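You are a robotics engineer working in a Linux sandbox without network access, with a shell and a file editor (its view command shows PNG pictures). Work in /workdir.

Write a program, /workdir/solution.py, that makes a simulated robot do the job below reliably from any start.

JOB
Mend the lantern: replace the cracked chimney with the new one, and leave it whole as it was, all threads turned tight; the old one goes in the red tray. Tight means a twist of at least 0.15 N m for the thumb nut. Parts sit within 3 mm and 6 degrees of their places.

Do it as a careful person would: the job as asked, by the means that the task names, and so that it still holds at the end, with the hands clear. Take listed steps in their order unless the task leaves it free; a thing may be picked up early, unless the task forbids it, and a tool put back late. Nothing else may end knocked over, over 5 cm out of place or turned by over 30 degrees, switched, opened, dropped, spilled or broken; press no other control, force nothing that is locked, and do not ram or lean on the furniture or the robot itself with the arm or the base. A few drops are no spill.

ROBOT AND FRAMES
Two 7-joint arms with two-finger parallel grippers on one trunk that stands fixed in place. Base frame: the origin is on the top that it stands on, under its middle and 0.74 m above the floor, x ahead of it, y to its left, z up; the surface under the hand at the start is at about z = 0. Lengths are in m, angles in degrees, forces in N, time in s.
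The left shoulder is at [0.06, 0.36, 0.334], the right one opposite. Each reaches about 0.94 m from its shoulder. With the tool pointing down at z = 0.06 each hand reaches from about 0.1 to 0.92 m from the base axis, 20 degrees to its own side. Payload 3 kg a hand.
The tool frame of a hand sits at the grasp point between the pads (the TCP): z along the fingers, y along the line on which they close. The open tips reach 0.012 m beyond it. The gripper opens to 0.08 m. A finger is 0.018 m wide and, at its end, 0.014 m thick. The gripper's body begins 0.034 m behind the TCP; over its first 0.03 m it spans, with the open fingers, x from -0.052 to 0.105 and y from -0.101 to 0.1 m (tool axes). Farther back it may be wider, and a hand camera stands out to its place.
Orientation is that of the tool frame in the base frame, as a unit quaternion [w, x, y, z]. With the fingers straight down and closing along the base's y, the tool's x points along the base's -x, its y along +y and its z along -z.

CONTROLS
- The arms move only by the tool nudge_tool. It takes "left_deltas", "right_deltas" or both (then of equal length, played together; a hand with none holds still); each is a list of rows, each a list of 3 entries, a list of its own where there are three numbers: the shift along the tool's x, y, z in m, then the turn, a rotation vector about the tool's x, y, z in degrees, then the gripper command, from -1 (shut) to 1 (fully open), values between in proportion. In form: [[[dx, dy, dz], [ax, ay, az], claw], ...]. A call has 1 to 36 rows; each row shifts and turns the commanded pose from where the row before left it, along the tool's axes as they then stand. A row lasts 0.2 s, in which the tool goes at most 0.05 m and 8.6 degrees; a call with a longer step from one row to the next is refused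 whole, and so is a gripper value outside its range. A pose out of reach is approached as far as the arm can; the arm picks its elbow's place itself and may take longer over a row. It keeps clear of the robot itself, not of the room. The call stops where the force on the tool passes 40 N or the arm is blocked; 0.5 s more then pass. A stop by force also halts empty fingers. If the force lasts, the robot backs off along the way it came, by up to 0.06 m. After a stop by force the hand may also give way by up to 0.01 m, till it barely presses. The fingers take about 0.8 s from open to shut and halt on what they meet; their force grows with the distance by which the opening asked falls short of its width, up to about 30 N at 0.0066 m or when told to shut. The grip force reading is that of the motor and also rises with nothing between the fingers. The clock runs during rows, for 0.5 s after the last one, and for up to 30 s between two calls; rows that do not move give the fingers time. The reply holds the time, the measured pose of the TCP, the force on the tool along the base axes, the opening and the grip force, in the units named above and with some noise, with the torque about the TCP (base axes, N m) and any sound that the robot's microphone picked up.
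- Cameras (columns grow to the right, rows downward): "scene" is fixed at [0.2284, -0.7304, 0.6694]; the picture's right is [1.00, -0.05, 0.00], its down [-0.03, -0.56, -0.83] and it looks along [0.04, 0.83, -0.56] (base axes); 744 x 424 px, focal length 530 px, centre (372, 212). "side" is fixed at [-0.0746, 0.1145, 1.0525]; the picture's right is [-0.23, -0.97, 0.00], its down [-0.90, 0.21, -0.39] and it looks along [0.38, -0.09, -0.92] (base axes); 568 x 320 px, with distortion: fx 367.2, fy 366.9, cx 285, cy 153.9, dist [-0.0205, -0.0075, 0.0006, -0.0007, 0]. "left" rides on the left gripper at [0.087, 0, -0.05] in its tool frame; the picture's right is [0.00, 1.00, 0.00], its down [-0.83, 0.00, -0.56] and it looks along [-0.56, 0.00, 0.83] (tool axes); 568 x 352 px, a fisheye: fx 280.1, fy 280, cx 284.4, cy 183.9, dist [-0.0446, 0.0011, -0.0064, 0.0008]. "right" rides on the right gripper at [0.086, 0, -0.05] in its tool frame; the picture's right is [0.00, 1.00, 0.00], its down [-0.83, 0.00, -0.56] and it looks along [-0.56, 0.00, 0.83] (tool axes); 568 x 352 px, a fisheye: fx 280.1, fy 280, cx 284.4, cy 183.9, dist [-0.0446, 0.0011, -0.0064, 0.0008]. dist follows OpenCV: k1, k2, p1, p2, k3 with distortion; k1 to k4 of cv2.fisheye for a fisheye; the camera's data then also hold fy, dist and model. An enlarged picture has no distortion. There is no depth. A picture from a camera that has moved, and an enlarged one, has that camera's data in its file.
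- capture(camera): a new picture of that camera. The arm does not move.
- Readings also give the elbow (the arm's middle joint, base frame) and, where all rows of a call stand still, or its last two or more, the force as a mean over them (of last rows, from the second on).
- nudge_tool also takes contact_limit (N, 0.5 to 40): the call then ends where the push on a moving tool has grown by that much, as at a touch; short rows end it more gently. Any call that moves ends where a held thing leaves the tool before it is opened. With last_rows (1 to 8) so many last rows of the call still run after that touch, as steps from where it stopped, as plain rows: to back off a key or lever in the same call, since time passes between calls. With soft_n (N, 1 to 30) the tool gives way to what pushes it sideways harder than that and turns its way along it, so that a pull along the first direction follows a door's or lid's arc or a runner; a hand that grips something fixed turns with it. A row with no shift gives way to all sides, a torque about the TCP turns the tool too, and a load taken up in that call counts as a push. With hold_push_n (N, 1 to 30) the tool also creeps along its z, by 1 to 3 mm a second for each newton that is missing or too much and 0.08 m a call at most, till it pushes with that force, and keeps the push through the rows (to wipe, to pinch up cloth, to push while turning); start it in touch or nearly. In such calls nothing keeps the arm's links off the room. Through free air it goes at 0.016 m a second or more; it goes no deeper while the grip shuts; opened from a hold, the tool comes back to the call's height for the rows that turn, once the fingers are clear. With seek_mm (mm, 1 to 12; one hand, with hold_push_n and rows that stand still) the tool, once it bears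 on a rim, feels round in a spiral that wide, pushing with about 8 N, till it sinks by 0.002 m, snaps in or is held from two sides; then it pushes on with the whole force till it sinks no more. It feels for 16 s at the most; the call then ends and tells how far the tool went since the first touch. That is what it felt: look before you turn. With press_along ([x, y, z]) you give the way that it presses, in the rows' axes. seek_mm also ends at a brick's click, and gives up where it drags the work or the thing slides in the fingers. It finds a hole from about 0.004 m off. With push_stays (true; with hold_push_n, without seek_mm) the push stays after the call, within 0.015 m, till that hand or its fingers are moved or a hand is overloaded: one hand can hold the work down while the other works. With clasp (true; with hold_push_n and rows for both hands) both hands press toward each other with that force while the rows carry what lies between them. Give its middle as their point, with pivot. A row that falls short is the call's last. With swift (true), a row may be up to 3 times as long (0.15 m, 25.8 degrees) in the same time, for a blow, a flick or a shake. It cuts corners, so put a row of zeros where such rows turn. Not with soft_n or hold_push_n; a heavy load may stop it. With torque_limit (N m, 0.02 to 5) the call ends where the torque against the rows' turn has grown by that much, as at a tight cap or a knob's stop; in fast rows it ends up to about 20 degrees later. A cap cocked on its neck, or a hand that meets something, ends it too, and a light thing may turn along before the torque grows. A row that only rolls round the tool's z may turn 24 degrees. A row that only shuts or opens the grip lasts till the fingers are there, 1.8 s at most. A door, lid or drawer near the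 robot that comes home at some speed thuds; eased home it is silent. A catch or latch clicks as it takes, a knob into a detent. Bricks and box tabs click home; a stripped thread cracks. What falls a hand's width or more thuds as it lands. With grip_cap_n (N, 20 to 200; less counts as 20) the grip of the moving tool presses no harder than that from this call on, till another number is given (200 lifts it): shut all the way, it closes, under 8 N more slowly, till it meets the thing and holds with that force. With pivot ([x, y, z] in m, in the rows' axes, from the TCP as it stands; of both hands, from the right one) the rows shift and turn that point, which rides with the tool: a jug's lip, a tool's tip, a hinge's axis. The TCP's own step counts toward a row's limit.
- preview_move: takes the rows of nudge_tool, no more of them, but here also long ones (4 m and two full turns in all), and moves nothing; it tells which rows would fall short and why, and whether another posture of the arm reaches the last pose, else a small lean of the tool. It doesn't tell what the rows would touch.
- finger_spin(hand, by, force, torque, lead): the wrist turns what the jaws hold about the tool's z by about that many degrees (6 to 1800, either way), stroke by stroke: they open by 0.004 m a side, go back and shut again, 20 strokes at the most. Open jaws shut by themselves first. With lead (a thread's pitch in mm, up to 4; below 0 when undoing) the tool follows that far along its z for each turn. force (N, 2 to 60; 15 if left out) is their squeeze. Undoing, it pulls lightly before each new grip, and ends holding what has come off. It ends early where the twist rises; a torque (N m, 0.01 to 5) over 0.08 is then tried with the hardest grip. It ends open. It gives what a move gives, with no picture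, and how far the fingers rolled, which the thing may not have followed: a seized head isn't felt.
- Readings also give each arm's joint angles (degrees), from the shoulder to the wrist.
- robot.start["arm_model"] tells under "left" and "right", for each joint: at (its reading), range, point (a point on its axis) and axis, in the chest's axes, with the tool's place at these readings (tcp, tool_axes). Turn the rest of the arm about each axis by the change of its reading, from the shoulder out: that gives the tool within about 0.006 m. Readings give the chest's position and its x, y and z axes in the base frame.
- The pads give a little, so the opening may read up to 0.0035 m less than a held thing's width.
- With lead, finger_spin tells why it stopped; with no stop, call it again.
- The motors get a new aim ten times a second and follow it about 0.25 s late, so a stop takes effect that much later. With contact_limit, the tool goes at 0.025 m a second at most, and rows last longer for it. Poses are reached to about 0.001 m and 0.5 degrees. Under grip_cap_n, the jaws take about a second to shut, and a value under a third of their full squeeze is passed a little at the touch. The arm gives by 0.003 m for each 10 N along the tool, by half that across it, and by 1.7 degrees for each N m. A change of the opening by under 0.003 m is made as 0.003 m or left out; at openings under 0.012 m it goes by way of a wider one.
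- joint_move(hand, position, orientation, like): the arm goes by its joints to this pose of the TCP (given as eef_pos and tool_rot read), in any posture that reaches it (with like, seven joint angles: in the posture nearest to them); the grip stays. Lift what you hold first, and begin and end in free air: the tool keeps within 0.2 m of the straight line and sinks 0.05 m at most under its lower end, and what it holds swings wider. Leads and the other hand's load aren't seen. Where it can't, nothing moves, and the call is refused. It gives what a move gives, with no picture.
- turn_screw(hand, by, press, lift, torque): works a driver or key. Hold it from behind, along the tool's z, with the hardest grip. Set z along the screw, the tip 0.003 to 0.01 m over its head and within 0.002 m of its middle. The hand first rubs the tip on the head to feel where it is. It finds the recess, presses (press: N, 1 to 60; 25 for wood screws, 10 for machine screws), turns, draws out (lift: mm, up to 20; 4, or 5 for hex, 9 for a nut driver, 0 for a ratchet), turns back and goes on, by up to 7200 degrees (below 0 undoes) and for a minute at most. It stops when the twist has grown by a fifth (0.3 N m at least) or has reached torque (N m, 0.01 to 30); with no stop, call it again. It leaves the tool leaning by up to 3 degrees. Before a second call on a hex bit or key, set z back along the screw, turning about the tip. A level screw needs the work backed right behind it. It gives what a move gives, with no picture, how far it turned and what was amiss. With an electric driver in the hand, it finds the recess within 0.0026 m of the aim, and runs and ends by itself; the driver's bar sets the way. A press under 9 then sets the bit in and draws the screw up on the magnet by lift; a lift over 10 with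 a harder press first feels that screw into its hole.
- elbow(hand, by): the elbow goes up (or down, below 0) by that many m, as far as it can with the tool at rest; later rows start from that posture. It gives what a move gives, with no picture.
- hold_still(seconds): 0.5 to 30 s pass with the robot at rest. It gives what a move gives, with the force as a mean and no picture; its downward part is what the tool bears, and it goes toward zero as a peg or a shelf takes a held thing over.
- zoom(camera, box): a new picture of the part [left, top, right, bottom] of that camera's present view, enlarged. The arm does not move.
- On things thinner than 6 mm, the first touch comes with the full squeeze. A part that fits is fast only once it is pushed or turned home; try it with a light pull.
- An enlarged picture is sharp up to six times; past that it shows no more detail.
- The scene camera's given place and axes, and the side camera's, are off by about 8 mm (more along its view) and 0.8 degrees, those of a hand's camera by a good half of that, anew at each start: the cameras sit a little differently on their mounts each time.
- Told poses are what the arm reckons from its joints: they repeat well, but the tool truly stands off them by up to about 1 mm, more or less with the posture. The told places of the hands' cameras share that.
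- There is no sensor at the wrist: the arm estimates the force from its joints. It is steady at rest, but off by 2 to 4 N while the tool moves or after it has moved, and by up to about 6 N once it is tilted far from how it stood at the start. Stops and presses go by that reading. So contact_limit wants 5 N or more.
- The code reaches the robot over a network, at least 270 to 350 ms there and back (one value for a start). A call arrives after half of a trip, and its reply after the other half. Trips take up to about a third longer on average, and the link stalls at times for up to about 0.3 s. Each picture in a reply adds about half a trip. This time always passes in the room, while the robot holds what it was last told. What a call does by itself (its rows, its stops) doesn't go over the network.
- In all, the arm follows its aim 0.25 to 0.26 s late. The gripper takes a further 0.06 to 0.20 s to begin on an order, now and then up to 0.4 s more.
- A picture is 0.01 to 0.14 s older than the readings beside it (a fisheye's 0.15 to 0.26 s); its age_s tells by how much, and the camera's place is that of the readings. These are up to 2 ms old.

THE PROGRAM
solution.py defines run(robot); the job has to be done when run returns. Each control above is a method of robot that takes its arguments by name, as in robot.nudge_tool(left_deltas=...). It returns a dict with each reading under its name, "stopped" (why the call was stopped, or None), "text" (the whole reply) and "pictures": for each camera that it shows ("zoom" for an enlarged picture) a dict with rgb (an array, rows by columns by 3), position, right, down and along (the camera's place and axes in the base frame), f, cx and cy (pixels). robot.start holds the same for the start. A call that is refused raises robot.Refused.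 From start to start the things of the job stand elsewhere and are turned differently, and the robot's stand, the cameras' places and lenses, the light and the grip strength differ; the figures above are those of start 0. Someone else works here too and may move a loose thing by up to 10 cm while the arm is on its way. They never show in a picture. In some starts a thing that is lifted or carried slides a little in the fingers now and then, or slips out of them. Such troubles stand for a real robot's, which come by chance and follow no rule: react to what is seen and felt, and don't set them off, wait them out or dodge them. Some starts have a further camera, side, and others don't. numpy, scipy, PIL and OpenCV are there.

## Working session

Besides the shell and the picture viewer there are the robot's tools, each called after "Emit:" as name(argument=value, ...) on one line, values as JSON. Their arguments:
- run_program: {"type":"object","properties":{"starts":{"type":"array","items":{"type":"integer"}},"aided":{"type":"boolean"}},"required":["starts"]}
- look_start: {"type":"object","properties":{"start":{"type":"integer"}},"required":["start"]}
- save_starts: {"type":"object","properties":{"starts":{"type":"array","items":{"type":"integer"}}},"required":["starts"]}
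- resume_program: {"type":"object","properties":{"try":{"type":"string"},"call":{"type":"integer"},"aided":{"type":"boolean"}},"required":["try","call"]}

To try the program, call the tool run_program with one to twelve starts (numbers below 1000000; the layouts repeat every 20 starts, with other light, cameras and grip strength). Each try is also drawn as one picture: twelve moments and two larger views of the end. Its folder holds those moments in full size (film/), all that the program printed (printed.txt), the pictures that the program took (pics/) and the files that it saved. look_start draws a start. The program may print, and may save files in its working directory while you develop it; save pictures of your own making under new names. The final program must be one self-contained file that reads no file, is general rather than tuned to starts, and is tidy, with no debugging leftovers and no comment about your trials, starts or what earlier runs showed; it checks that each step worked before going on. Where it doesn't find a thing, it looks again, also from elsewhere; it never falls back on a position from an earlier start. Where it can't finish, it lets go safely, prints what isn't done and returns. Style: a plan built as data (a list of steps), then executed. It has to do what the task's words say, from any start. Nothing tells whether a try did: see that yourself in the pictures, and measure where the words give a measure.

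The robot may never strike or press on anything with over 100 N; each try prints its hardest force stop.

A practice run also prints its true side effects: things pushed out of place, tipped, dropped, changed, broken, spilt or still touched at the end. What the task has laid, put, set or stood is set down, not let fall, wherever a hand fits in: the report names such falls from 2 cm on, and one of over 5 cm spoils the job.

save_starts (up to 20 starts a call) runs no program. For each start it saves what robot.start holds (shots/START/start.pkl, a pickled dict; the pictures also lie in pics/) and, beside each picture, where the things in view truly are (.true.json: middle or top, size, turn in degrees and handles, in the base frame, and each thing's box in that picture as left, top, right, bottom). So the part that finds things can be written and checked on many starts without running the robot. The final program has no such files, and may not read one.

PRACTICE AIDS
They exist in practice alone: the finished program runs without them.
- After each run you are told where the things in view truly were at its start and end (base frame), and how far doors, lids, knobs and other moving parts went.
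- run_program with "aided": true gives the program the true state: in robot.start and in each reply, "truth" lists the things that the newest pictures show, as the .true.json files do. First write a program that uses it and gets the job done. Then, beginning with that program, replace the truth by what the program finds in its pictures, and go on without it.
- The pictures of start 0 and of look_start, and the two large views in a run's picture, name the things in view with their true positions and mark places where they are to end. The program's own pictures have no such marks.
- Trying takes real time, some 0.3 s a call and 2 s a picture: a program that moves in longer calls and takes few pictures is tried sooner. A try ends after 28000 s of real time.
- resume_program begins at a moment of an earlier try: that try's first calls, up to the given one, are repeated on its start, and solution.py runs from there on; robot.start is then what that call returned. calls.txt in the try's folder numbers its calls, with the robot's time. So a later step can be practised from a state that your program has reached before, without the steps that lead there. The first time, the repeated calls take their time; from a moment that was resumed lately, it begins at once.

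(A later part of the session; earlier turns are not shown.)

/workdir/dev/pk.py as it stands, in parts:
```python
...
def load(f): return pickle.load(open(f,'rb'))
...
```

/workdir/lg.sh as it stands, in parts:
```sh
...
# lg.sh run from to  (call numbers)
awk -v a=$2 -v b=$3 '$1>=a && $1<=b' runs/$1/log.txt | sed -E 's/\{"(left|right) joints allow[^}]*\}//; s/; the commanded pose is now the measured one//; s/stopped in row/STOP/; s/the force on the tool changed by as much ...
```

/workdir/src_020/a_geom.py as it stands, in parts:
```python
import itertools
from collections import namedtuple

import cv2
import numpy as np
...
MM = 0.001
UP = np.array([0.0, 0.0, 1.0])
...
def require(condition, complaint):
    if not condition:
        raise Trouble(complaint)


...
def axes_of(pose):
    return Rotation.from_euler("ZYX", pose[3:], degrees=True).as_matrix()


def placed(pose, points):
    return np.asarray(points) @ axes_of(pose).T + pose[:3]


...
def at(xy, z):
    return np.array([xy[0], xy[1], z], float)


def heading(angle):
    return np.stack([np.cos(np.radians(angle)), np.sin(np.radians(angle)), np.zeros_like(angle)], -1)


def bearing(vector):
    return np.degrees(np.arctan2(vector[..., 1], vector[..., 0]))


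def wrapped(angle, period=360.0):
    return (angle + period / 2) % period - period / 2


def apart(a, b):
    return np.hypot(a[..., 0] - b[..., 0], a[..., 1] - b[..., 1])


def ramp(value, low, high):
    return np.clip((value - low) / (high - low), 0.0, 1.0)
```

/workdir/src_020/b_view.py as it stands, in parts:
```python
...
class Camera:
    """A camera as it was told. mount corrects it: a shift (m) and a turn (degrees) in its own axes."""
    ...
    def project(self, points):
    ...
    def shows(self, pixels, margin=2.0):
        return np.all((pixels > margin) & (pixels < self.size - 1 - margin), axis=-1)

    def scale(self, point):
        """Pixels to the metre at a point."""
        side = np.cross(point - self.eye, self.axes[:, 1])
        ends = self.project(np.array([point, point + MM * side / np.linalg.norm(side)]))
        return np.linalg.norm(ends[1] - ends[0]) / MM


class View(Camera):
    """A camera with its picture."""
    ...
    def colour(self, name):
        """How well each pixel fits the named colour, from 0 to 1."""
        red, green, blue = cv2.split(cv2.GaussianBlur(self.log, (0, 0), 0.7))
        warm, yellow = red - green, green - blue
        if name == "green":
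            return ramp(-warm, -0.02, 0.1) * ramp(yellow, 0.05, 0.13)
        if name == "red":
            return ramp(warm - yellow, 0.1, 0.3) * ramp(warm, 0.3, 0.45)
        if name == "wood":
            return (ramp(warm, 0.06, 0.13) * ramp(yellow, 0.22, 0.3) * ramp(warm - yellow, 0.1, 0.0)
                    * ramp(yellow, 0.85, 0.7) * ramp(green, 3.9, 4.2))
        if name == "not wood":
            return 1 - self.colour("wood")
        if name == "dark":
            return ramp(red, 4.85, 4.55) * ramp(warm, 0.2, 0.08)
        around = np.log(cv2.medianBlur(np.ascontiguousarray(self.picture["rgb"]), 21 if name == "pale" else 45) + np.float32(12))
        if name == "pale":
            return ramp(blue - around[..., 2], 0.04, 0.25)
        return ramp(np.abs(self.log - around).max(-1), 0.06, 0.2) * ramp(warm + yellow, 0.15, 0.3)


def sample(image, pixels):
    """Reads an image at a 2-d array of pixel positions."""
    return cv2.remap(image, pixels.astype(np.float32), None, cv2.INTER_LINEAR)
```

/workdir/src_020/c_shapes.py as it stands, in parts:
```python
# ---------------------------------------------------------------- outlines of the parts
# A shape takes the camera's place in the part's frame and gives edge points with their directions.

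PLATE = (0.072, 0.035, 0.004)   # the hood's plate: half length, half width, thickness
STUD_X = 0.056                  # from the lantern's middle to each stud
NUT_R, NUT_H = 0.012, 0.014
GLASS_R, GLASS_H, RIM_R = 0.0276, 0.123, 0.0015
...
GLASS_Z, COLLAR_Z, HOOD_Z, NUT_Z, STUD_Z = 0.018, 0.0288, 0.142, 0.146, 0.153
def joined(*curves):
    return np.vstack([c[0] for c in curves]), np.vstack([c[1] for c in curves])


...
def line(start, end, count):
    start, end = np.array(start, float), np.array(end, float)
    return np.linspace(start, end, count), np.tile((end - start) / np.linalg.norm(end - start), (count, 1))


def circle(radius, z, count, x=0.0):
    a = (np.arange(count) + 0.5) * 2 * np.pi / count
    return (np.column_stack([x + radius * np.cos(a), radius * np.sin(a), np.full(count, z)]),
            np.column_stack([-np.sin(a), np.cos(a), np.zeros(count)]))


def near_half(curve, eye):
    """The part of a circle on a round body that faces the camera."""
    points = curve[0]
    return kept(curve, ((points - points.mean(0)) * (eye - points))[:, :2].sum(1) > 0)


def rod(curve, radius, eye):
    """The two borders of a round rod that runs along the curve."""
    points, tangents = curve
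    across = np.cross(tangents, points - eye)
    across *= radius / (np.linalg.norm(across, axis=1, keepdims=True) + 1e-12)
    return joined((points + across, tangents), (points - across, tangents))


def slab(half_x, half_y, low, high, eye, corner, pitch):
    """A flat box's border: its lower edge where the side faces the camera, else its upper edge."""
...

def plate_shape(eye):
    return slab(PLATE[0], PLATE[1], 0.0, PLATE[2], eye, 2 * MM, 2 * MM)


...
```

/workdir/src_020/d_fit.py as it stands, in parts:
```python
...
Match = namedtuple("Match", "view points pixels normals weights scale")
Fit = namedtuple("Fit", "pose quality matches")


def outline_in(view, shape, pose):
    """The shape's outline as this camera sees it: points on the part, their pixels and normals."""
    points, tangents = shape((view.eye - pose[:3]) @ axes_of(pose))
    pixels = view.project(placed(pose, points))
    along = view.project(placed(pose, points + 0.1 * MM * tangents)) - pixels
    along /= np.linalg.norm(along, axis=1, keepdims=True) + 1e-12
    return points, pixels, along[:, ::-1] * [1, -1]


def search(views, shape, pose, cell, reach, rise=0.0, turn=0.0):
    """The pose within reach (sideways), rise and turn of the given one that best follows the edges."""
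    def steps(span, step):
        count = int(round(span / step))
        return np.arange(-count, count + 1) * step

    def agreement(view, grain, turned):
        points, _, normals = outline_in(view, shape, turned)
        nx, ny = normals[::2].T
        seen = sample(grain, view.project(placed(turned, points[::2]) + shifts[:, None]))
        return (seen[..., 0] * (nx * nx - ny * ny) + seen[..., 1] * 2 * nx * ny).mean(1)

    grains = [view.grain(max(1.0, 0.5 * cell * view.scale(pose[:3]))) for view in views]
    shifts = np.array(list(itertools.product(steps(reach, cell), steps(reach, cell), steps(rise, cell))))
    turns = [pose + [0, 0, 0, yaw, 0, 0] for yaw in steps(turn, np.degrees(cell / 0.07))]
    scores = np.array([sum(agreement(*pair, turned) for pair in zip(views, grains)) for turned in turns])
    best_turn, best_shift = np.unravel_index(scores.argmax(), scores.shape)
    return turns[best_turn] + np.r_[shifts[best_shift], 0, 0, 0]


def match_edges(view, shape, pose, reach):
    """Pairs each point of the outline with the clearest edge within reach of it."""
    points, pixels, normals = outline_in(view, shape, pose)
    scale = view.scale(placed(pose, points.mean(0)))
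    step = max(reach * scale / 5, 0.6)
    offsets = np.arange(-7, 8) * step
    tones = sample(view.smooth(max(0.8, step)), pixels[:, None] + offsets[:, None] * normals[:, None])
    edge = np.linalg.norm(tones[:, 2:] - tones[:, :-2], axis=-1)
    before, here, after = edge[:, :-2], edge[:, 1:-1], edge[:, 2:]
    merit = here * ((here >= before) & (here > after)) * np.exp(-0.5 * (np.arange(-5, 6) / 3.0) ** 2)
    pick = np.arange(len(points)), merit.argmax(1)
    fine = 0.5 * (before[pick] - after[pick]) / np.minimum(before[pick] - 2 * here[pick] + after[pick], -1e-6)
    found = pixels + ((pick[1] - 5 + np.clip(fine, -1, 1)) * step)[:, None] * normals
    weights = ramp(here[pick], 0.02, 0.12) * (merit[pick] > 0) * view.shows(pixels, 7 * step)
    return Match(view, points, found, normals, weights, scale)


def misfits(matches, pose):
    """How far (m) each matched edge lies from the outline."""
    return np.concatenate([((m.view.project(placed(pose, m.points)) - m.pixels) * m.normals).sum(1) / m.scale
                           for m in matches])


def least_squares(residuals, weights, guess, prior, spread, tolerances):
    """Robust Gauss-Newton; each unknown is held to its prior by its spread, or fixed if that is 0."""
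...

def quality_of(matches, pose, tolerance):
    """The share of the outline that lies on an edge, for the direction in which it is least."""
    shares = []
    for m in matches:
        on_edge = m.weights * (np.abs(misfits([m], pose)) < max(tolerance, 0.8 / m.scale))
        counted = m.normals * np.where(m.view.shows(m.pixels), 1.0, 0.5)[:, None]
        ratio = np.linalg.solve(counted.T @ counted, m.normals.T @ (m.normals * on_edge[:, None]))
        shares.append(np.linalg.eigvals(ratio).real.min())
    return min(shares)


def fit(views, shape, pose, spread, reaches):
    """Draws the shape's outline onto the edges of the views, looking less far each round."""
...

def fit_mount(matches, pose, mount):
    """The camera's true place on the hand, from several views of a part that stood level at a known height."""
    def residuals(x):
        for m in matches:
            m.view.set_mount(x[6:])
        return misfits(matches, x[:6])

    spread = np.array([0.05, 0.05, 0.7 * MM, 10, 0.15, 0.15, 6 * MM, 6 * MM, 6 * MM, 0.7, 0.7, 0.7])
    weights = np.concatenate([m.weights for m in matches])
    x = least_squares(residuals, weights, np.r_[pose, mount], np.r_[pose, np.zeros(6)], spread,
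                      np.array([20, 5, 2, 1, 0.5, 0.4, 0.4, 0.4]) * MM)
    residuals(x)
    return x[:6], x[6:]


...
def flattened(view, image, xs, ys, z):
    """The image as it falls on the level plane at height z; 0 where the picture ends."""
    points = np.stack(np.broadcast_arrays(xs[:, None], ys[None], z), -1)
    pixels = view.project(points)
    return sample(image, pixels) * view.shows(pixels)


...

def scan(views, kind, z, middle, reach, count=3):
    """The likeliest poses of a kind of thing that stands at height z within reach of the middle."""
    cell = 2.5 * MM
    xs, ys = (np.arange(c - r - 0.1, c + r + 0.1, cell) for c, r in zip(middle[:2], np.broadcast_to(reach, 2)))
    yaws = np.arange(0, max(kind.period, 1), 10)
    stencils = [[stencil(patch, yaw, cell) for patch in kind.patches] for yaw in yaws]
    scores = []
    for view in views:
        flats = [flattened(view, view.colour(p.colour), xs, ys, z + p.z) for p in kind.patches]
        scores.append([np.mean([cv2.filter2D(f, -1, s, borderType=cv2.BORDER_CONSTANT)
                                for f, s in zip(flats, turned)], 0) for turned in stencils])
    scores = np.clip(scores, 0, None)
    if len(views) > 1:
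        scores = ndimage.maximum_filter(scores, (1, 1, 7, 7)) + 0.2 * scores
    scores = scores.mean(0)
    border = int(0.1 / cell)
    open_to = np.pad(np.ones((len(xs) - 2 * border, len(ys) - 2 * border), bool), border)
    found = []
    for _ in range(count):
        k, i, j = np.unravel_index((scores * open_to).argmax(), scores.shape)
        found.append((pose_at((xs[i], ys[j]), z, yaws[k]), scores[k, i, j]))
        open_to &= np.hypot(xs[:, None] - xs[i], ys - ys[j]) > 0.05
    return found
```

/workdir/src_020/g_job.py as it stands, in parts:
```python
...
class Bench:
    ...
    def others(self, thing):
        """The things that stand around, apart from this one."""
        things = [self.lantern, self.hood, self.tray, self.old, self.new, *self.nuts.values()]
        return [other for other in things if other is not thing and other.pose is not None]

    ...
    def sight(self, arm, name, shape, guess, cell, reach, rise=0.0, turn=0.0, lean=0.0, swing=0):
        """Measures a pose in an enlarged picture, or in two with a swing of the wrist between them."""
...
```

```bash
cd /workdir && python3 - <<'E'
import re
p='src/b_view.py'; s=open(p).read()
a=s.index('        around = np.log(cv2.medianBlur'); b=s.index('\n\ndef sample')
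s=s[:a]+'''        window = {"pale": 21, "milky": 151, "brass": 45}[name]
        around = np.log(cv2.medianBlur(np.ascontiguousarray(self.picture["rgb"]), window) + np.float32(12))
        if name == "brass":
            return ramp(np.abs(self.log - around).max(-1), 0.08, 0.25) * ramp(yellow, 0.05, 0.15)
        return ramp(blue - around[..., 2], 0.04, 0.25 if name == "pale" else 0.5)
'''+s[b:]
open(p,'w').write(s)
p='src/a_geom.py'; s=open(p).read()
s=s.replace('import itertools\nfrom collections import namedtuple\n','import itertools\nfrom collections import namedtuple\nfrom contextlib import suppress\n')
open(p,'w').write(s)
p='src/c_shapes.py'; s=open(p).read()
s=s.replace("# A shape takes the camera's","# An outline takes the camera's")
s=s[:s.index('def plate_shape')]+'''def hood_outline(eye):
    return joined(slab(PLATE[0], PLATE[1], 0.0, PLATE[2], eye, 2 * MM, 2 * MM),
                  circle(0.0192, 0.0345, 36), near_half(circle(0.027, PLATE[2], 36), eye))


def stud_outline(eye, x=0.0):
    """A stud's tip and shank, from the nut's seat up."""
    return joined(circle(0.002, STUD_Z - NUT_Z, 24, x), rod(line([x, 0, 1 * MM], [x, 0, 5 * MM], 10), 0.003, eye))


def studs_outline(eye):
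    return joined(stud_outline(eye, -STUD_X), stud_outline(eye, STUD_X))


def foot_outline(eye):
    curves = [slab(0.075, 0.0497, 0.002, 0.016, eye, 8 * MM, 4 * MM),
              circle(0.0361, COLLAR_Z, 60), circle(0.0321, COLLAR_Z, 60)]
    for x in (-STUD_X, STUD_X):
        curves += [circle(0.002, STUD_Z, 12, x), rod(line([x, 0, 0.144], [x, 0, 0.151], 7), 0.003, eye),
                   rod(line([x, 0, 0.11], [x, 0, 0.14], 7), 0.0054, eye)]
    return joined(*curves)


def nut_outline(eye):
    return joined(circle(0.01051, NUT_H, 96), near_half(circle(NUT_R, NUT_H - 1.2 * MM, 96), eye),
                  rod(line(3 * MM * UP, 12 * MM * UP, 12), NUT_R + 0.15 * MM, eye))


def top_rim_outline(eye):
    return rod(circle(GLASS_R, GLASS_H - RIM_R, 72), RIM_R, eye)


def bottom_rim_outline(eye):
    return rod(circle(GLASS_R, RIM_R, 72), RIM_R, eye)


def lying_outline(eye):
    """A chimney on its side, along x."""
    middle, half = (GLASS_R + RIM_R) * UP, GLASS_H / 2 - RIM_R
    rims = joined(circle(GLASS_R, -half, 48), circle(GLASS_R, half, 48))
    return joined(rod((rims[0][:, ::-1] + middle, rims[1][:, ::-1]), RIM_R, eye),
                  rod(line(middle - [0.055, 0, 0], middle + [0.055, 0, 0], 48), GLASS_R + 0.8 * MM, eye))


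# cell: the grain of the search for the outline; sure: the least share of it that has to lie on edges.
Shape = namedtuple("Shape", "outline cell sure")
# A patch is a flat area of one colour: its height on the part and its signed distance from the border.
Patch = namedtuple("Patch", "colour z distance margin")
# How a part is held: the TCP's height on it, the opening beforehand, the opening on it, the squeeze (N),
# and the shape that shows where it hangs.
Grip = namedtuple("Grip", "z opening width squeeze shape")
# period: the turn after which it looks the same (0 if round); radius: the room that it takes up.
Kind = namedtuple("Kind", "shape patches period radius grip", defaults=[None])


def box_patch(colour, z, half_x, half_y):
    return Patch(colour, z, lambda u, v: np.maximum(abs(u) - half_x, abs(v) - half_y), 0.016)


def ring_patch(colour, z, radius, half_width, margin):
    return Patch(colour, z, lambda u, v: abs(np.hypot(u, v) - radius) - half_width, margin)


HOOD_SHAPE = Shape(hood_outline, 2 * MM, 0.3)
NUT_SHAPE = Shape(nut_outline, 0.7 * MM, 0.55)
STUD_SHAPE = Shape(stud_outline, 0.5 * MM, 0.55)
STUDS_SHAPE = Shape(studs_outline, 0.6 * MM, 0.5)
PLATE_PATCH = box_patch("green", PLATE[2], *PLATE[:2])

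LANTERN = Kind(HOOD_SHAPE, [PLATE_PATCH, box_patch("not wood", 0.01 - HOOD_Z, 0.075, 0.05)], period=180, radius=0.08)
HOOD = Kind(HOOD_SHAPE, [PLATE_PATCH], period=180, radius=0.08, grip=Grip(0.065, 0.024, 0.0038, 200, HOOD_SHAPE))
FOOT = Kind(Shape(foot_outline, 2 * MM, 0.3), [box_patch(colour, 0.012, 0.075, 0.05) for colour in ("dark", "not wood")],
            period=180, radius=0.08)
NUT = Kind(NUT_SHAPE, [ring_patch("brass", 0.012, 0.0, 0.012, 0.012)],
           period=0, radius=0.012, grip=Grip(0.015, 0.032, 0.0227, 200, NUT_SHAPE))
CHIMNEY = Kind(Shape(top_rim_outline, 1.2 * MM, 0.3),
               [ring_patch("pale", z, GLASS_R, 0.002, 0.008) for z in (GLASS_H - RIM_R,) * 2 + (RIM_R,)],
               period=0, radius=0.03, grip=Grip(0.109, 0.08, 0.0573, 23, Shape(bottom_rim_outline, 1.2 * MM, 0.3)))
LYING_CHIMNEY = Kind(Shape(lying_outline, 1.5 * MM, 0.3), [box_patch("milky", 0.03, GLASS_H / 2 + 0.003, 0.029)],
                     period=180, radius=0.065, grip=CHIMNEY.grip)
TRAY = Kind(None, [box_patch("red", 0.02, 0.085, 0.085)], period=90, radius=0.03)
'''
open(p,'w').write(s)

p='src/d_fit.py'; s=open(p).read()
s=s.replace('points, tangents = shape((view.eye','points, tangents = shape.outline((view.eye')
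a=s.index('def search('); b=s.index('def match_edges')
s=s[:a]+'''def search(view, shape, pose, slack):
    """The pose on a grid around the given one whose outline best follows the edges."""
    def steps(span, step):
        count = int(round(span / step))
        return np.arange(-count, count + 1) * step

    def agreement(turned):
        points, _, normals = outline_in(view, shape, turned)
        nx, ny = normals[::2].T
        seen = sample(grain, view.project(placed(turned, points[::2]) + shifts[:, None]))
        return (seen[..., 0] * (nx * nx - ny * ny) + seen[..., 1] * 2 * nx * ny).mean(1)

    grain = view.grain(max(1.0, 0.5 * shape.cell * view.scale(pose[:3])))
    ray = view.eye - placed(pose, outline_in(view, shape, pose)[0].mean(0))
    sideways = steps(slack.reach, shape.cell)
    shifts = np.array(list(itertools.product(sideways, sideways, steps(slack.rise, 3 * shape.cell))))
    shifts = shifts @ np.array([[1, 0, 0], [0, 1, 0], ray / ray[2]])
    turns = [pose + [0, 0, 0, yaw, 0, 0] for yaw in steps(slack.turn, np.degrees(shape.cell / 0.07))]
    scores = np.array([agreement(turned) for turned in turns])
    best_turn, best_shift = np.unravel_index(scores.argmax(), scores.shape)
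    return turns[best_turn] + np.r_[shifts[best_shift], 0, 0, 0]


'''+s[b:]
s=s.replace('''Fit = namedtuple("Fit", "pose quality matches")
''','''Fit = namedtuple("Fit", "pose quality match")


class Slack(namedtuple("Slack", "reach rise turn lean", defaults=[0.0, 0.0])):
    """How far a pose may be from its guess: sideways and in height (m), in yaw and in lean (degrees)."""

    def spread(self):
        return np.array([self.reach, self.reach, self.rise, self.turn, self.lean, self.lean])
''')
a=s.index('def quality_of'); b=s.index('def fit_mount')
s=s[:a]+'''def quality_of(match, pose):
    """The share of the outline that lies on an edge, for the direction in which it is least."""
    on_edge = match.weights * (np.abs(misfits([match], pose)) < max(0.35 * MM, 0.8 / match.scale))
    counted = match.normals * np.where(match.view.shows(match.pixels), 1.0, 0.5)[:, None]
    ratio = np.linalg.solve(counted.T @ counted, match.normals.T @ (match.normals * on_edge[:, None]))
    return np.linalg.eigvals(ratio).real.min()


def measure(view, shape, guess, slack):
    """Draws the shape's outline onto the edges of a view, looking less far each round."""
    pose = prior = search(view, shape, guess, slack)
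    for reach in np.geomspace((1.5 + 0.3 * slack.lean) * shape.cell, 0.7 * MM, 4 + int(slack.lean / 2)):
        match = match_edges(view, shape, pose, reach)
        pose = least_squares(lambda p: misfits([match], p), match.weights, pose, prior, slack.spread(),
                             [0.8 * reach, 0.5 * reach, 0.5 * reach])
    return Fit(pose, quality_of(match, pose), match)


def agreed(fits, slack):
    """The pose that best suits the fits to several views."""
    matches = [fit.match for fit in fits]
    weights = np.concatenate([fit.match.weights * (abs(misfits([fit.match], fit.pose)) < 0.5 * MM) for fit in fits])
    return least_squares(lambda p: misfits(matches, p), weights, fits[0].pose, fits[0].pose, 4 * slack.spread(), [2 * MM] * 2)


'''+s[b:]
s=s.replace('def scan(views, kind, z, middle, reach, count=3):','def scan(views, kind, z, middle, reach, count=5):')
s=s.replace("        open_to &= np.hypot(xs[:, None] - xs[i], ys - ys[j]) > 0.05","        open_to &= np.hypot(xs[:, None] - xs[i], ys - ys[j]) > min(2 * kind.radius, 0.05)")
open(p,'w').write(s)
E
cat > src/e_table.py <<'E'


# ---------------------------------------------------------------- room on the table

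class Table:
    """A map of the table: where a camera sees the wood, nothing stands in its line of sight.

    The things that the job moves about are passed to its methods as others.
    """

    CELL = 0.01
    XS, YS = np.arange(-0.1, 1.0, CELL), np.arange(-0.8, 0.8, CELL)

    def __init__(self, views):
        def shown(z, *colours):
            flats = [flattened(view, view.colour(colour), self.XS, self.YS, z) for view in views for colour in colours]
            return ndimage.binary_opening(np.max(flats, 0) > 0.5, iterations=2)

        def distance_from(cells):
            return ndimage.distance_transform_edt(~cells) * self.CELL

        bare = shown(0.0, "wood")
        hidden = ~bare & ~shown(0.09, "wood", "red")
        solid = ndimage.binary_propagation(ndimage.binary_erosion(hidden, iterations=5, border_value=1), mask=hidden)
        overhanging = ~shown(0.18, "wood", "red") & (distance_from(solid) < 0.06)
        self.from_edge, self.from_tall = distance_from(~bare), distance_from(solid | overhanging)
        self.cells = np.stack(np.broadcast_arrays(self.XS[:, None], self.YS, 0.0), -1)

    def give_up(self, spot):
        """Marks a spot that turned out not to be bare."""
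        self.from_edge = np.minimum(self.from_edge, apart(self.cells, spot) - 0.03)

    def room(self, points, others=()):
        """How far each point is from anything tall."""
        index = np.moveaxis(points - self.cells[0, 0], -1, 0)[:2] / self.CELL
        gaps = [apart(points, thing.pose) - thing.kind.radius for thing in others if thing.kind is not NUT]
        return np.min([ndimage.map_coordinates(self.from_tall, index, order=1), *gaps], 0)

    def room_along(self, start, end):
        return self.room(np.linspace(start[:3], end[:3], 20)).min()

    def hand_room(self, points, yaws, others):
        """The gap between anything tall and the gripper's two ends, its camera and its front."""
        corners = ((0, 0.02), (90, 0.07), (180, 0.07), (270, 0.07))
        return np.min([self.room(points + out * heading(yaws + turn), others) for turn, out in corners], 0) - 0.04

    def free_spot(self, arm, radius, others, near, taker=None):
        """A bare spot with room for a thing, the hand and the wrist, where the taker can get at it as well.

        Gives the room to spare, the spot and the hand's yaw.
        """
        taker = taker or arm
        nearest, farthest = (0.44, 0.66) if arm.tilt else (0.31, 0.73)
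        reach, takers_reach = apart(self.cells, arm.shoulder) + 1e-6, apart(self.cells, taker.shoulder)
        back = (arm.shoulder - self.cells) * [1, 1, 0] / reach[..., None]
        turns = np.arange(-90, 91, 15)[:, None, None]
        yaws = arm.easy_yaw(self.cells) + turns
        limits = [self.from_edge - radius - 0.03, reach - nearest, farthest - reach, takers_reach - 0.31, 0.73 - takers_reach,
                  self.cells[..., 0] - 0.18, self.cells[..., 1] * taker.side + 0.15,
                  *(apart(self.cells, thing.pose) - thing.kind.radius - radius - 0.05 for thing in others),
                  *(self.room(self.cells + length * back, others) - 0.06 for length in (0.1, 0.17))]
        behind = (0.0, 0.08, 0.16) if arm.tilt else (0.0,)
        hand = [self.hand_room(self.cells - length * heading(yaws), yaws, others) for length in behind]
        spare = np.minimum(np.min(limits, 0), np.min(hand, 0))
        merit = np.minimum(spare, 0.05) - 0.03 * apart(self.cells, near) - 5e-5 * abs(turns)
        best = np.unravel_index(merit.argmax(), merit.shape)
        return spare[best], self.cells[best[1:]], yaws[best]
E
cat > src/f_arm.py <<'E'


# ---------------------------------------------------------------- the arms
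# A hand's yaw is the way that its camera faces, counted on without wrapping. Its tilt, about the line on which
# the fingers close, is 0 when they point straight down and grows as they swing toward the camera's side.

SIDES = {"left": 1, "right": -1}
CLEAR_Z = 0.29   # above everything on the table
TIPS = 0.012     # how far the finger tips reach below the TCP


def hand_axes(yaw, tilt):
    return Rotation.from_euler("ZY", [yaw, 180 + tilt], degrees=True).as_matrix()


def claw_for(opening):
    return round(opening / 0.04 - 1, 3)


def pause(claw, count=1):
    return [[[0, 0, 0], [0, 0, 0], claw]] * count


def roll(by, count, claw, lead=0.0):
    """Rows that roll the tool clockwise, seen from above, and lower it by lead on the way."""
    turn = [0, 0, round(by / count, 1)]
    return [[[0, 0, lead], turn, claw]] + [[[0, 0, 0], turn, claw]] * (count - 1)


def after(position, axes, row):
    return position + axes @ row[0], axes @ Rotation.from_rotvec(row[1], degrees=True).as_matrix()


class Arm:
    def __init__(self, robot, hand):
        self.robot, self.hand, self.side = robot, hand, SIDES[hand]
        self.shoulder = np.array([0.06, 0.36 * self.side, 0.334])
        self.yaw, self.tilt, self.claw = 0.0, 0.0, 1.0
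        self.read(robot.start)
        self.aim_where_it_is()
        self.first_picture = robot.start["pictures"][hand], self.tcp, self.axes
        self.mount = np.zeros(6)
        self.table = None
        self.load = None   # the thing in the fingers
        self.hold = None   # its place and axes in the tool's frame

    def read(self, reply):
        w, x, y, z = reply[self.hand + "_tool_rot"]
        self.tcp, self.axes = np.array(reply[self.hand + "_eef_pos"]), Rotation.from_quat([x, y, z, w]).as_matrix()
        self.opening = reply[self.hand + "_finger_gap"]
        self.force, self.twist = np.array(reply[self.hand + "_ft_force"]), reply[self.hand + "_wrist_torque"][2]

    def yaw_of(self, axes):
        return self.yaw + wrapped(bearing(axes[:, 1]) - 90 - self.yaw)

    def aim_where_it_is(self):
        self.aim, self.aim_axes, self.yaw = self.tcp, self.axes, self.yaw_of(self.axes)

    def easy_yaw(self, place):
        """The yaw at which the wrist is in the middle of its range."""
        return bearing(place[..., :3] - self.shoulder) - 45 * self.side

    def yaw_at(self, place, yaw):
        """The same yaw, within the wrist's range."""
        return self.easy_yaw(place) + wrapped(yaw - self.easy_yaw(place))

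    def strain(self, place):
        """From 0 for a place on the table that is easy to get at, to 1 for one that is too near or too far."""
        reach = apart(place, self.shoulder)
        return ramp(reach, 0.33, 0.27) + ramp(reach, 0.75, 0.85)

    def within_reach(self, place, z):
        """The point over a place at height z, or as high as the arm gets there."""
        out = apart(place, self.shoulder) - 0.088
        return at(place, min(z, self.shoulder[2] - 0.21 + np.sqrt(max(0.705**2 - out**2, 0.03))))

    # Moving

    def play(self, rows, **options):
        """Runs the rows; gives the reason if they were stopped."""
        for first in range(0, len(rows), 36):
            batch = rows[first:first + 36]
            reply = self.robot.nudge_tool(**{self.hand + "_deltas": batch}, **options)
            self.read(reply)
            self.claw = batch[-1][2]
            if reply["stopped"]:
                self.aim_where_it_is()
                return reply["stopped"]
            for row in batch:
                self.aim, self.aim_axes = after(self.aim, self.aim_axes, row)
                self.yaw = self.yaw_of(self.aim_axes)
            if "out of reach" in reply["text"]:
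                self.aim_where_it_is()
        return None

    def do(self, rows, **options):
        stop = self.play(rows, **options)
        require(stop is None, f"the {self.hand} arm was stopped: {stop}")

    def rows_to(self, target, yaw, step):
        lean = Rotation.from_matrix(hand_axes(self.yaw, self.tilt).T @ self.aim_axes).as_rotvec(degrees=True)
        count = int(max(np.linalg.norm(target - self.aim) / step, (abs(yaw - self.yaw) + np.linalg.norm(lean)) / 8)) + 1
        rows, position, axes = [], self.aim, self.aim_axes
        for share in np.arange(1, count + 1) / count:
            wanted = (hand_axes(self.yaw + share * (yaw - self.yaw), self.tilt)
                      @ Rotation.from_rotvec((1 - share) * lean, degrees=True).as_matrix())
            shift = (self.aim + share * (target - self.aim) - position) @ axes
            turn = Rotation.from_matrix(axes.T @ wanted).as_rotvec(degrees=True)
            rows.append([shift.round(4).tolist(), turn.round(1).tolist(), self.claw])
            position, axes = after(position, axes, rows[-1])
        return rows

    def go(self, target, yaw=None, step=None):
        self.do(self.rows_to(target, self.yaw if yaw is None else yaw, step or (0.02 if self.load else 0.04)))

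    def set_tilt(self, tilt):
        self.tilt = tilt
        self.go(self.aim)

    def turn(self, by):
        """Rolls the hand clockwise, seen from above."""
        self.do(roll(by, int(abs(by) / 23) + 1, self.claw))

    def settle(self, target, yaw=None, within=0.6 * MM):
        """Brings the TCP, or the load's underside, to a point close by, against the friction in the joints."""
        yaw, force = self.yaw if yaw is None else yaw, self.force
        for count in range(7):
            miss, twist = target - self.tip(), yaw - self.yaw_of(self.axes)
            if np.linalg.norm(miss * [1, 1, 0.4]) < within * (1 + 0.1 * count) and abs(twist) < 0.7:
                return
            require(np.linalg.norm(self.force - force) < 9, f"something is in the {self.hand} hand's way")
            gain = 1.0 if np.linalg.norm(miss) > 2 * MM else 0.6
            self.go(self.aim + gain * miss, yaw if abs(twist) >= 0.7 else self.yaw, step=0.01)
        require(np.linalg.norm(target - self.tip()) < within + 1.5 * MM, f"the {self.hand} hand does not get to its place")

    def clear_z(self, place):
        """The height at which the hand passes over everything from here to a place, and its load does."""
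        near_tall = self.load and self.table.room_along(self.aim, place) < self.load.kind.radius + 0.04
        return CLEAR_Z + max(self.hang() if near_tall else 0.0, TIPS)

    def rise(self, z=0.0):
        target = self.within_reach(self.aim, max(z, self.clear_z(self.aim)))
        if target[2] > self.aim[2] + MM:
            self.go(target)
        if self.tilt and not self.load:
            self.set_tilt(0.0)

    def travel(self, place, yaw, z=0.0):
        """Rises and crosses to a place."""
        self.rise(self.clear_z(place))
        target, yaw = self.within_reach(place, max(z, self.clear_z(place))), self.yaw_at(place, yaw)
        if np.linalg.norm(target - self.aim) > 3 * MM or abs(yaw - self.yaw) > 1:
            self.go(target, yaw)

    def go_home(self):
        self.travel(np.array([0.4, 0.4 * self.side, 0.0]), -90 * self.side, 0.45)

    def descend(self, z):
        """Goes down to z; it ends softly at anything in the way."""
        target, force = at(self.aim, z), self.force
        stop = self.play(self.rows_to(target, self.yaw, 0.01), contact_limit=9)
        if stop and np.linalg.norm(self.force - force) < 6:
            self.check_load()
            stop = self.play(self.rows_to(target, self.yaw, 0.01), contact_limit=9)
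        require(np.linalg.norm(self.tcp - target) < 5 * MM, f"the {self.hand} hand does not get down: {stop or 'out of reach'}")
        self.check_load()

    def touch_down(self, z):
        """Lowers the load till its underside rests, at z or little deeper; gives the height where it did."""
        target = at(self.aim, z + self.hang() - 5 * MM)
        require(self.play(self.rows_to(target, self.yaw, 2 * MM), contact_limit=5), "nothing bears the load")
        self.check_load()
        return self.tip()[2]

    # Holding

    def open(self, opening):
        self.load = None
        if self.claw != claw_for(opening):
            self.do(pause(claw_for(opening)))

    def shut_on(self, thing):
        self.do(pause(-1), grip_cap_n=thing.kind.grip.squeeze)
        require(self.is_on(thing), f"the fingers did not close on the {thing.name}")
        self.load = thing
        self.note_load(thing.pose[:3], axes_of(thing.pose))

    def is_on(self, thing):
        return abs(self.opening - thing.kind.grip.width) < 1.5 * MM + 0.04 * thing.kind.grip.width

    def check_load(self):
        if self.load:
            require(self.is_on(self.load), f"the {self.load.name} has left the fingers")

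    def spin(self, by, torque):
        """Turns the nut between the fingers on, up to a twist; tells whether the twist got there."""
        reply = self.robot.finger_spin(hand=self.hand, by=by, torque=torque, lead=1)
        self.read(reply)
        self.aim_where_it_is()
        self.claw = claw_for(self.opening)
        return "rose to the torque" in reply["text"]

    def note_load(self, position, axes):
        self.hold = (position - self.tcp) @ self.axes, self.axes.T @ axes

    def tip(self):
        """The middle of the load's underside, or else the TCP."""
        return self.tcp + self.axes @ self.hold[0] if self.load else self.tcp

    def hang(self):
        return self.tcp[2] - self.tip()[2]

    def load_pose(self):
        return np.r_[self.tip(), Rotation.from_matrix(self.axes @ self.hold[1]).as_euler("ZYX", degrees=True)]

    def tcp_for(self, place, yaw):
        """Where the TCP has to be, at this yaw, for the load's underside to be at a place."""
        return place[:3] - hand_axes(yaw, self.tilt) @ self.hold[0]

    # Looking

    def look(self):
        return View(self.robot.capture(camera=self.hand)["pictures"][self.hand], self.mount)

    def camera(self):
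        picture, tcp, axes = self.first_picture
        turn = self.axes @ axes.T
        moved = {key: turn @ picture[key] for key in ("right", "down", "along")}
        return Camera({**picture, **moved, "position": self.tcp + turn @ (picture["position"] - tcp)}, self.mount)

    def zoom(self, shape, pose, margin):
        """An enlarged view of where the shape should be, with a margin (m) around it."""
        camera = self.camera()
        pixels = outline_in(camera, shape, pose)[1]
        half = np.ptp(pixels, axis=0).max() / 2 + margin * camera.scale(pose[:3])
        half = int(np.clip(half, 50, camera.size.min() / 2 - 1))
        x, y = np.clip((pixels.min(0) + pixels.max(0)) / 2, half, camera.size - half).astype(int).tolist()
        reply = self.robot.zoom(camera=self.hand, box=[x - half, y - half, x + half, y + half])
        return View(reply["pictures"]["zoom"], self.mount)
E
grep -h "out of reach" runs/020_*/log.txt | sed -E 's/\{"(left|right) joints allow[^}]*\}//' | cut -c1-420 | head -5; grep -h -B1 -A2 "out of reach" runs/020_start24/log.txt | cut -c1-110 | head; python3 -c "
import numpy as np
from scipy.spatial.transform import Rotation
print(Rotation.from_euler('ZY',[30,180+20],degrees=True).as_matrix().round(3)); print((Rotation.from_euler('z',30,degrees=True).as_matrix()@np.diag([-1,1,-1])@Rotation.from_euler('y',20,degrees=True).as_matrix()).round(3))"
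```

```text
 307  584.0 nudge l 23  {'contact_limit': 9} [275.1, 328.2, 256.9] y-53.6 j7=-92.7 F [-1.3, -1.0, -0.8] Tz 0.19 gap 0.058 20.1  {'left hand out of reach, approached as far as the arm can': "row 15 (row 15: the arm would meet the robot's body; short by 0.007 m and 0.0 degrees)", "left joints allow a turn about the tool's z of": [110.0, 0.0]} 
 310  586.5 nudge l 14  {'contact_limit': 9} [275.4, 327.3, 255.2] y-53.6 j7=-92.6 F [-0.8, -1.0, -0.4] Tz 0.0 gap 0.058 20.2  {'left hand out of reach, approached as far as the arm can': "row 1 (row 1: the arm would meet the robot's body; short by 0.008 m and 0.0 degrees)", "left joints allow a turn about the tool's z of": [110.0, 0.0]} 
 311  587.5 nudge l 14   [275.4, 327.3, 255.2] y-53.6 j7=-92.6 F [-0.8, -1.0, -0.5] Tz 0.01 gap 0.058 20.5  {'left hand out of reach, approached as far as the arm can': "row 1 (row 1: the arm would meet the robot's body; short by 0.009 m and 0.0 degrees)", "left joints allow a turn about the tool's z of": [110.0, 0.0]} 
 312  588.5 nudge l 14   [275.4, 327.3, 255.2] y-53.6 j7=-92.6 F [-0.8, -0.9, -0.5] Tz 0.01 gap 0.058 20.9  {'left hand out of reach, approached as far as the arm can': "row 1 (row 1: the arm would meet the robot's body; short by 0.009 m and 0.0 degrees)", "left joints allow a turn about the tool's z of": [110.0, 0.0]} 
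 313  589.5 nudge l 14   [275.4, 327.3, 255.2] y-53.6 j7=-92.6 F [-0.8, -0.9, -0.5] Tz 0.01 gap 0.058 21.0  {'left hand out of reach, approached as far as the arm can': "row 1 (row 1: the arm would meet the robot's body; short by 0.009 m and 0.0 degrees)", "left joints allow a turn about the tool's z of": [110.0, 0.0]} 
 306  577.4 nudge l 1 d[2.5, -0.0, -0.2]  [274.7, 327.6, 399.4] y-53.5 j7=-62.9 F [-0.7, -1.5, -2.0] Tz -0.09 
 307  584.0 nudge l 23  {'contact_limit': 9} [275.1, 328.2, 256.9] y-53.6 j7=-92.7 F [-1.3, -1.0, -0.8] Tz 0.1
 308  584.0    SCAN TRAY [105] [277.5, 327.5, 0.0, 10.0]:0.73 [145.0, 197.5, 0.0, 0.0]:0.00 [145.0, 197.5, 0.0
 309  585.5 nudge l 1 d[0.5, -0.6, -0.0]  [275.4, 327.3, 256.0] y-53.6 j7=-92.0 F [-1.0, -0.8, -1.1] Tz 0.05 g
 310  586.5 nudge l 14  {'contact_limit': 9} [275.4, 327.3, 255.2] y-53.6 j7=-92.6 F [-0.8, -1.0, -0.4] Tz 0.0
 311  587.5 nudge l 14   [275.4, 327.3, 255.2] y-53.6 j7=-92.6 F [-0.8, -1.0, -0.5] Tz 0.01 gap 0.058 20.5  {'
 312  588.5 nudge l 14   [275.4, 327.3, 255.2] y-53.6 j7=-92.6 F [-0.8, -0.9, -0.5] Tz 0.01 gap 0.058 20.9  {'
 313  589.5 nudge l 14   [275.4, 327.3, 255.2] y-53.6 j7=-92.6 F [-0.8, -0.9, -0.5] Tz 0.01 gap 0.058 21.0  {'
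 314  590.5 nudge l 14   [275.4, 327.3, 255.2] y-53.6 j7=-92.6 F [-0.8, -0.9, -0.5] Tz 0.0 gap 0.058 20.4  {'l
 315  591.5 nudge l 14   [275.4, 327.3, 255.2] y-53.6 j7=-92.6 F [-0.8, -0.9, -0.5] Tz 0.01 gap 0.058 20.0  {'
[[-0.814 -0.5   -0.296]
 [-0.47   0.866 -0.171]
 [ 0.342  0.    -0.94 ]]
[[-0.814 -0.5   -0.296]
 [-0.47   0.866 -0.171]
 [ 0.342  0.    -0.94 ]]
```

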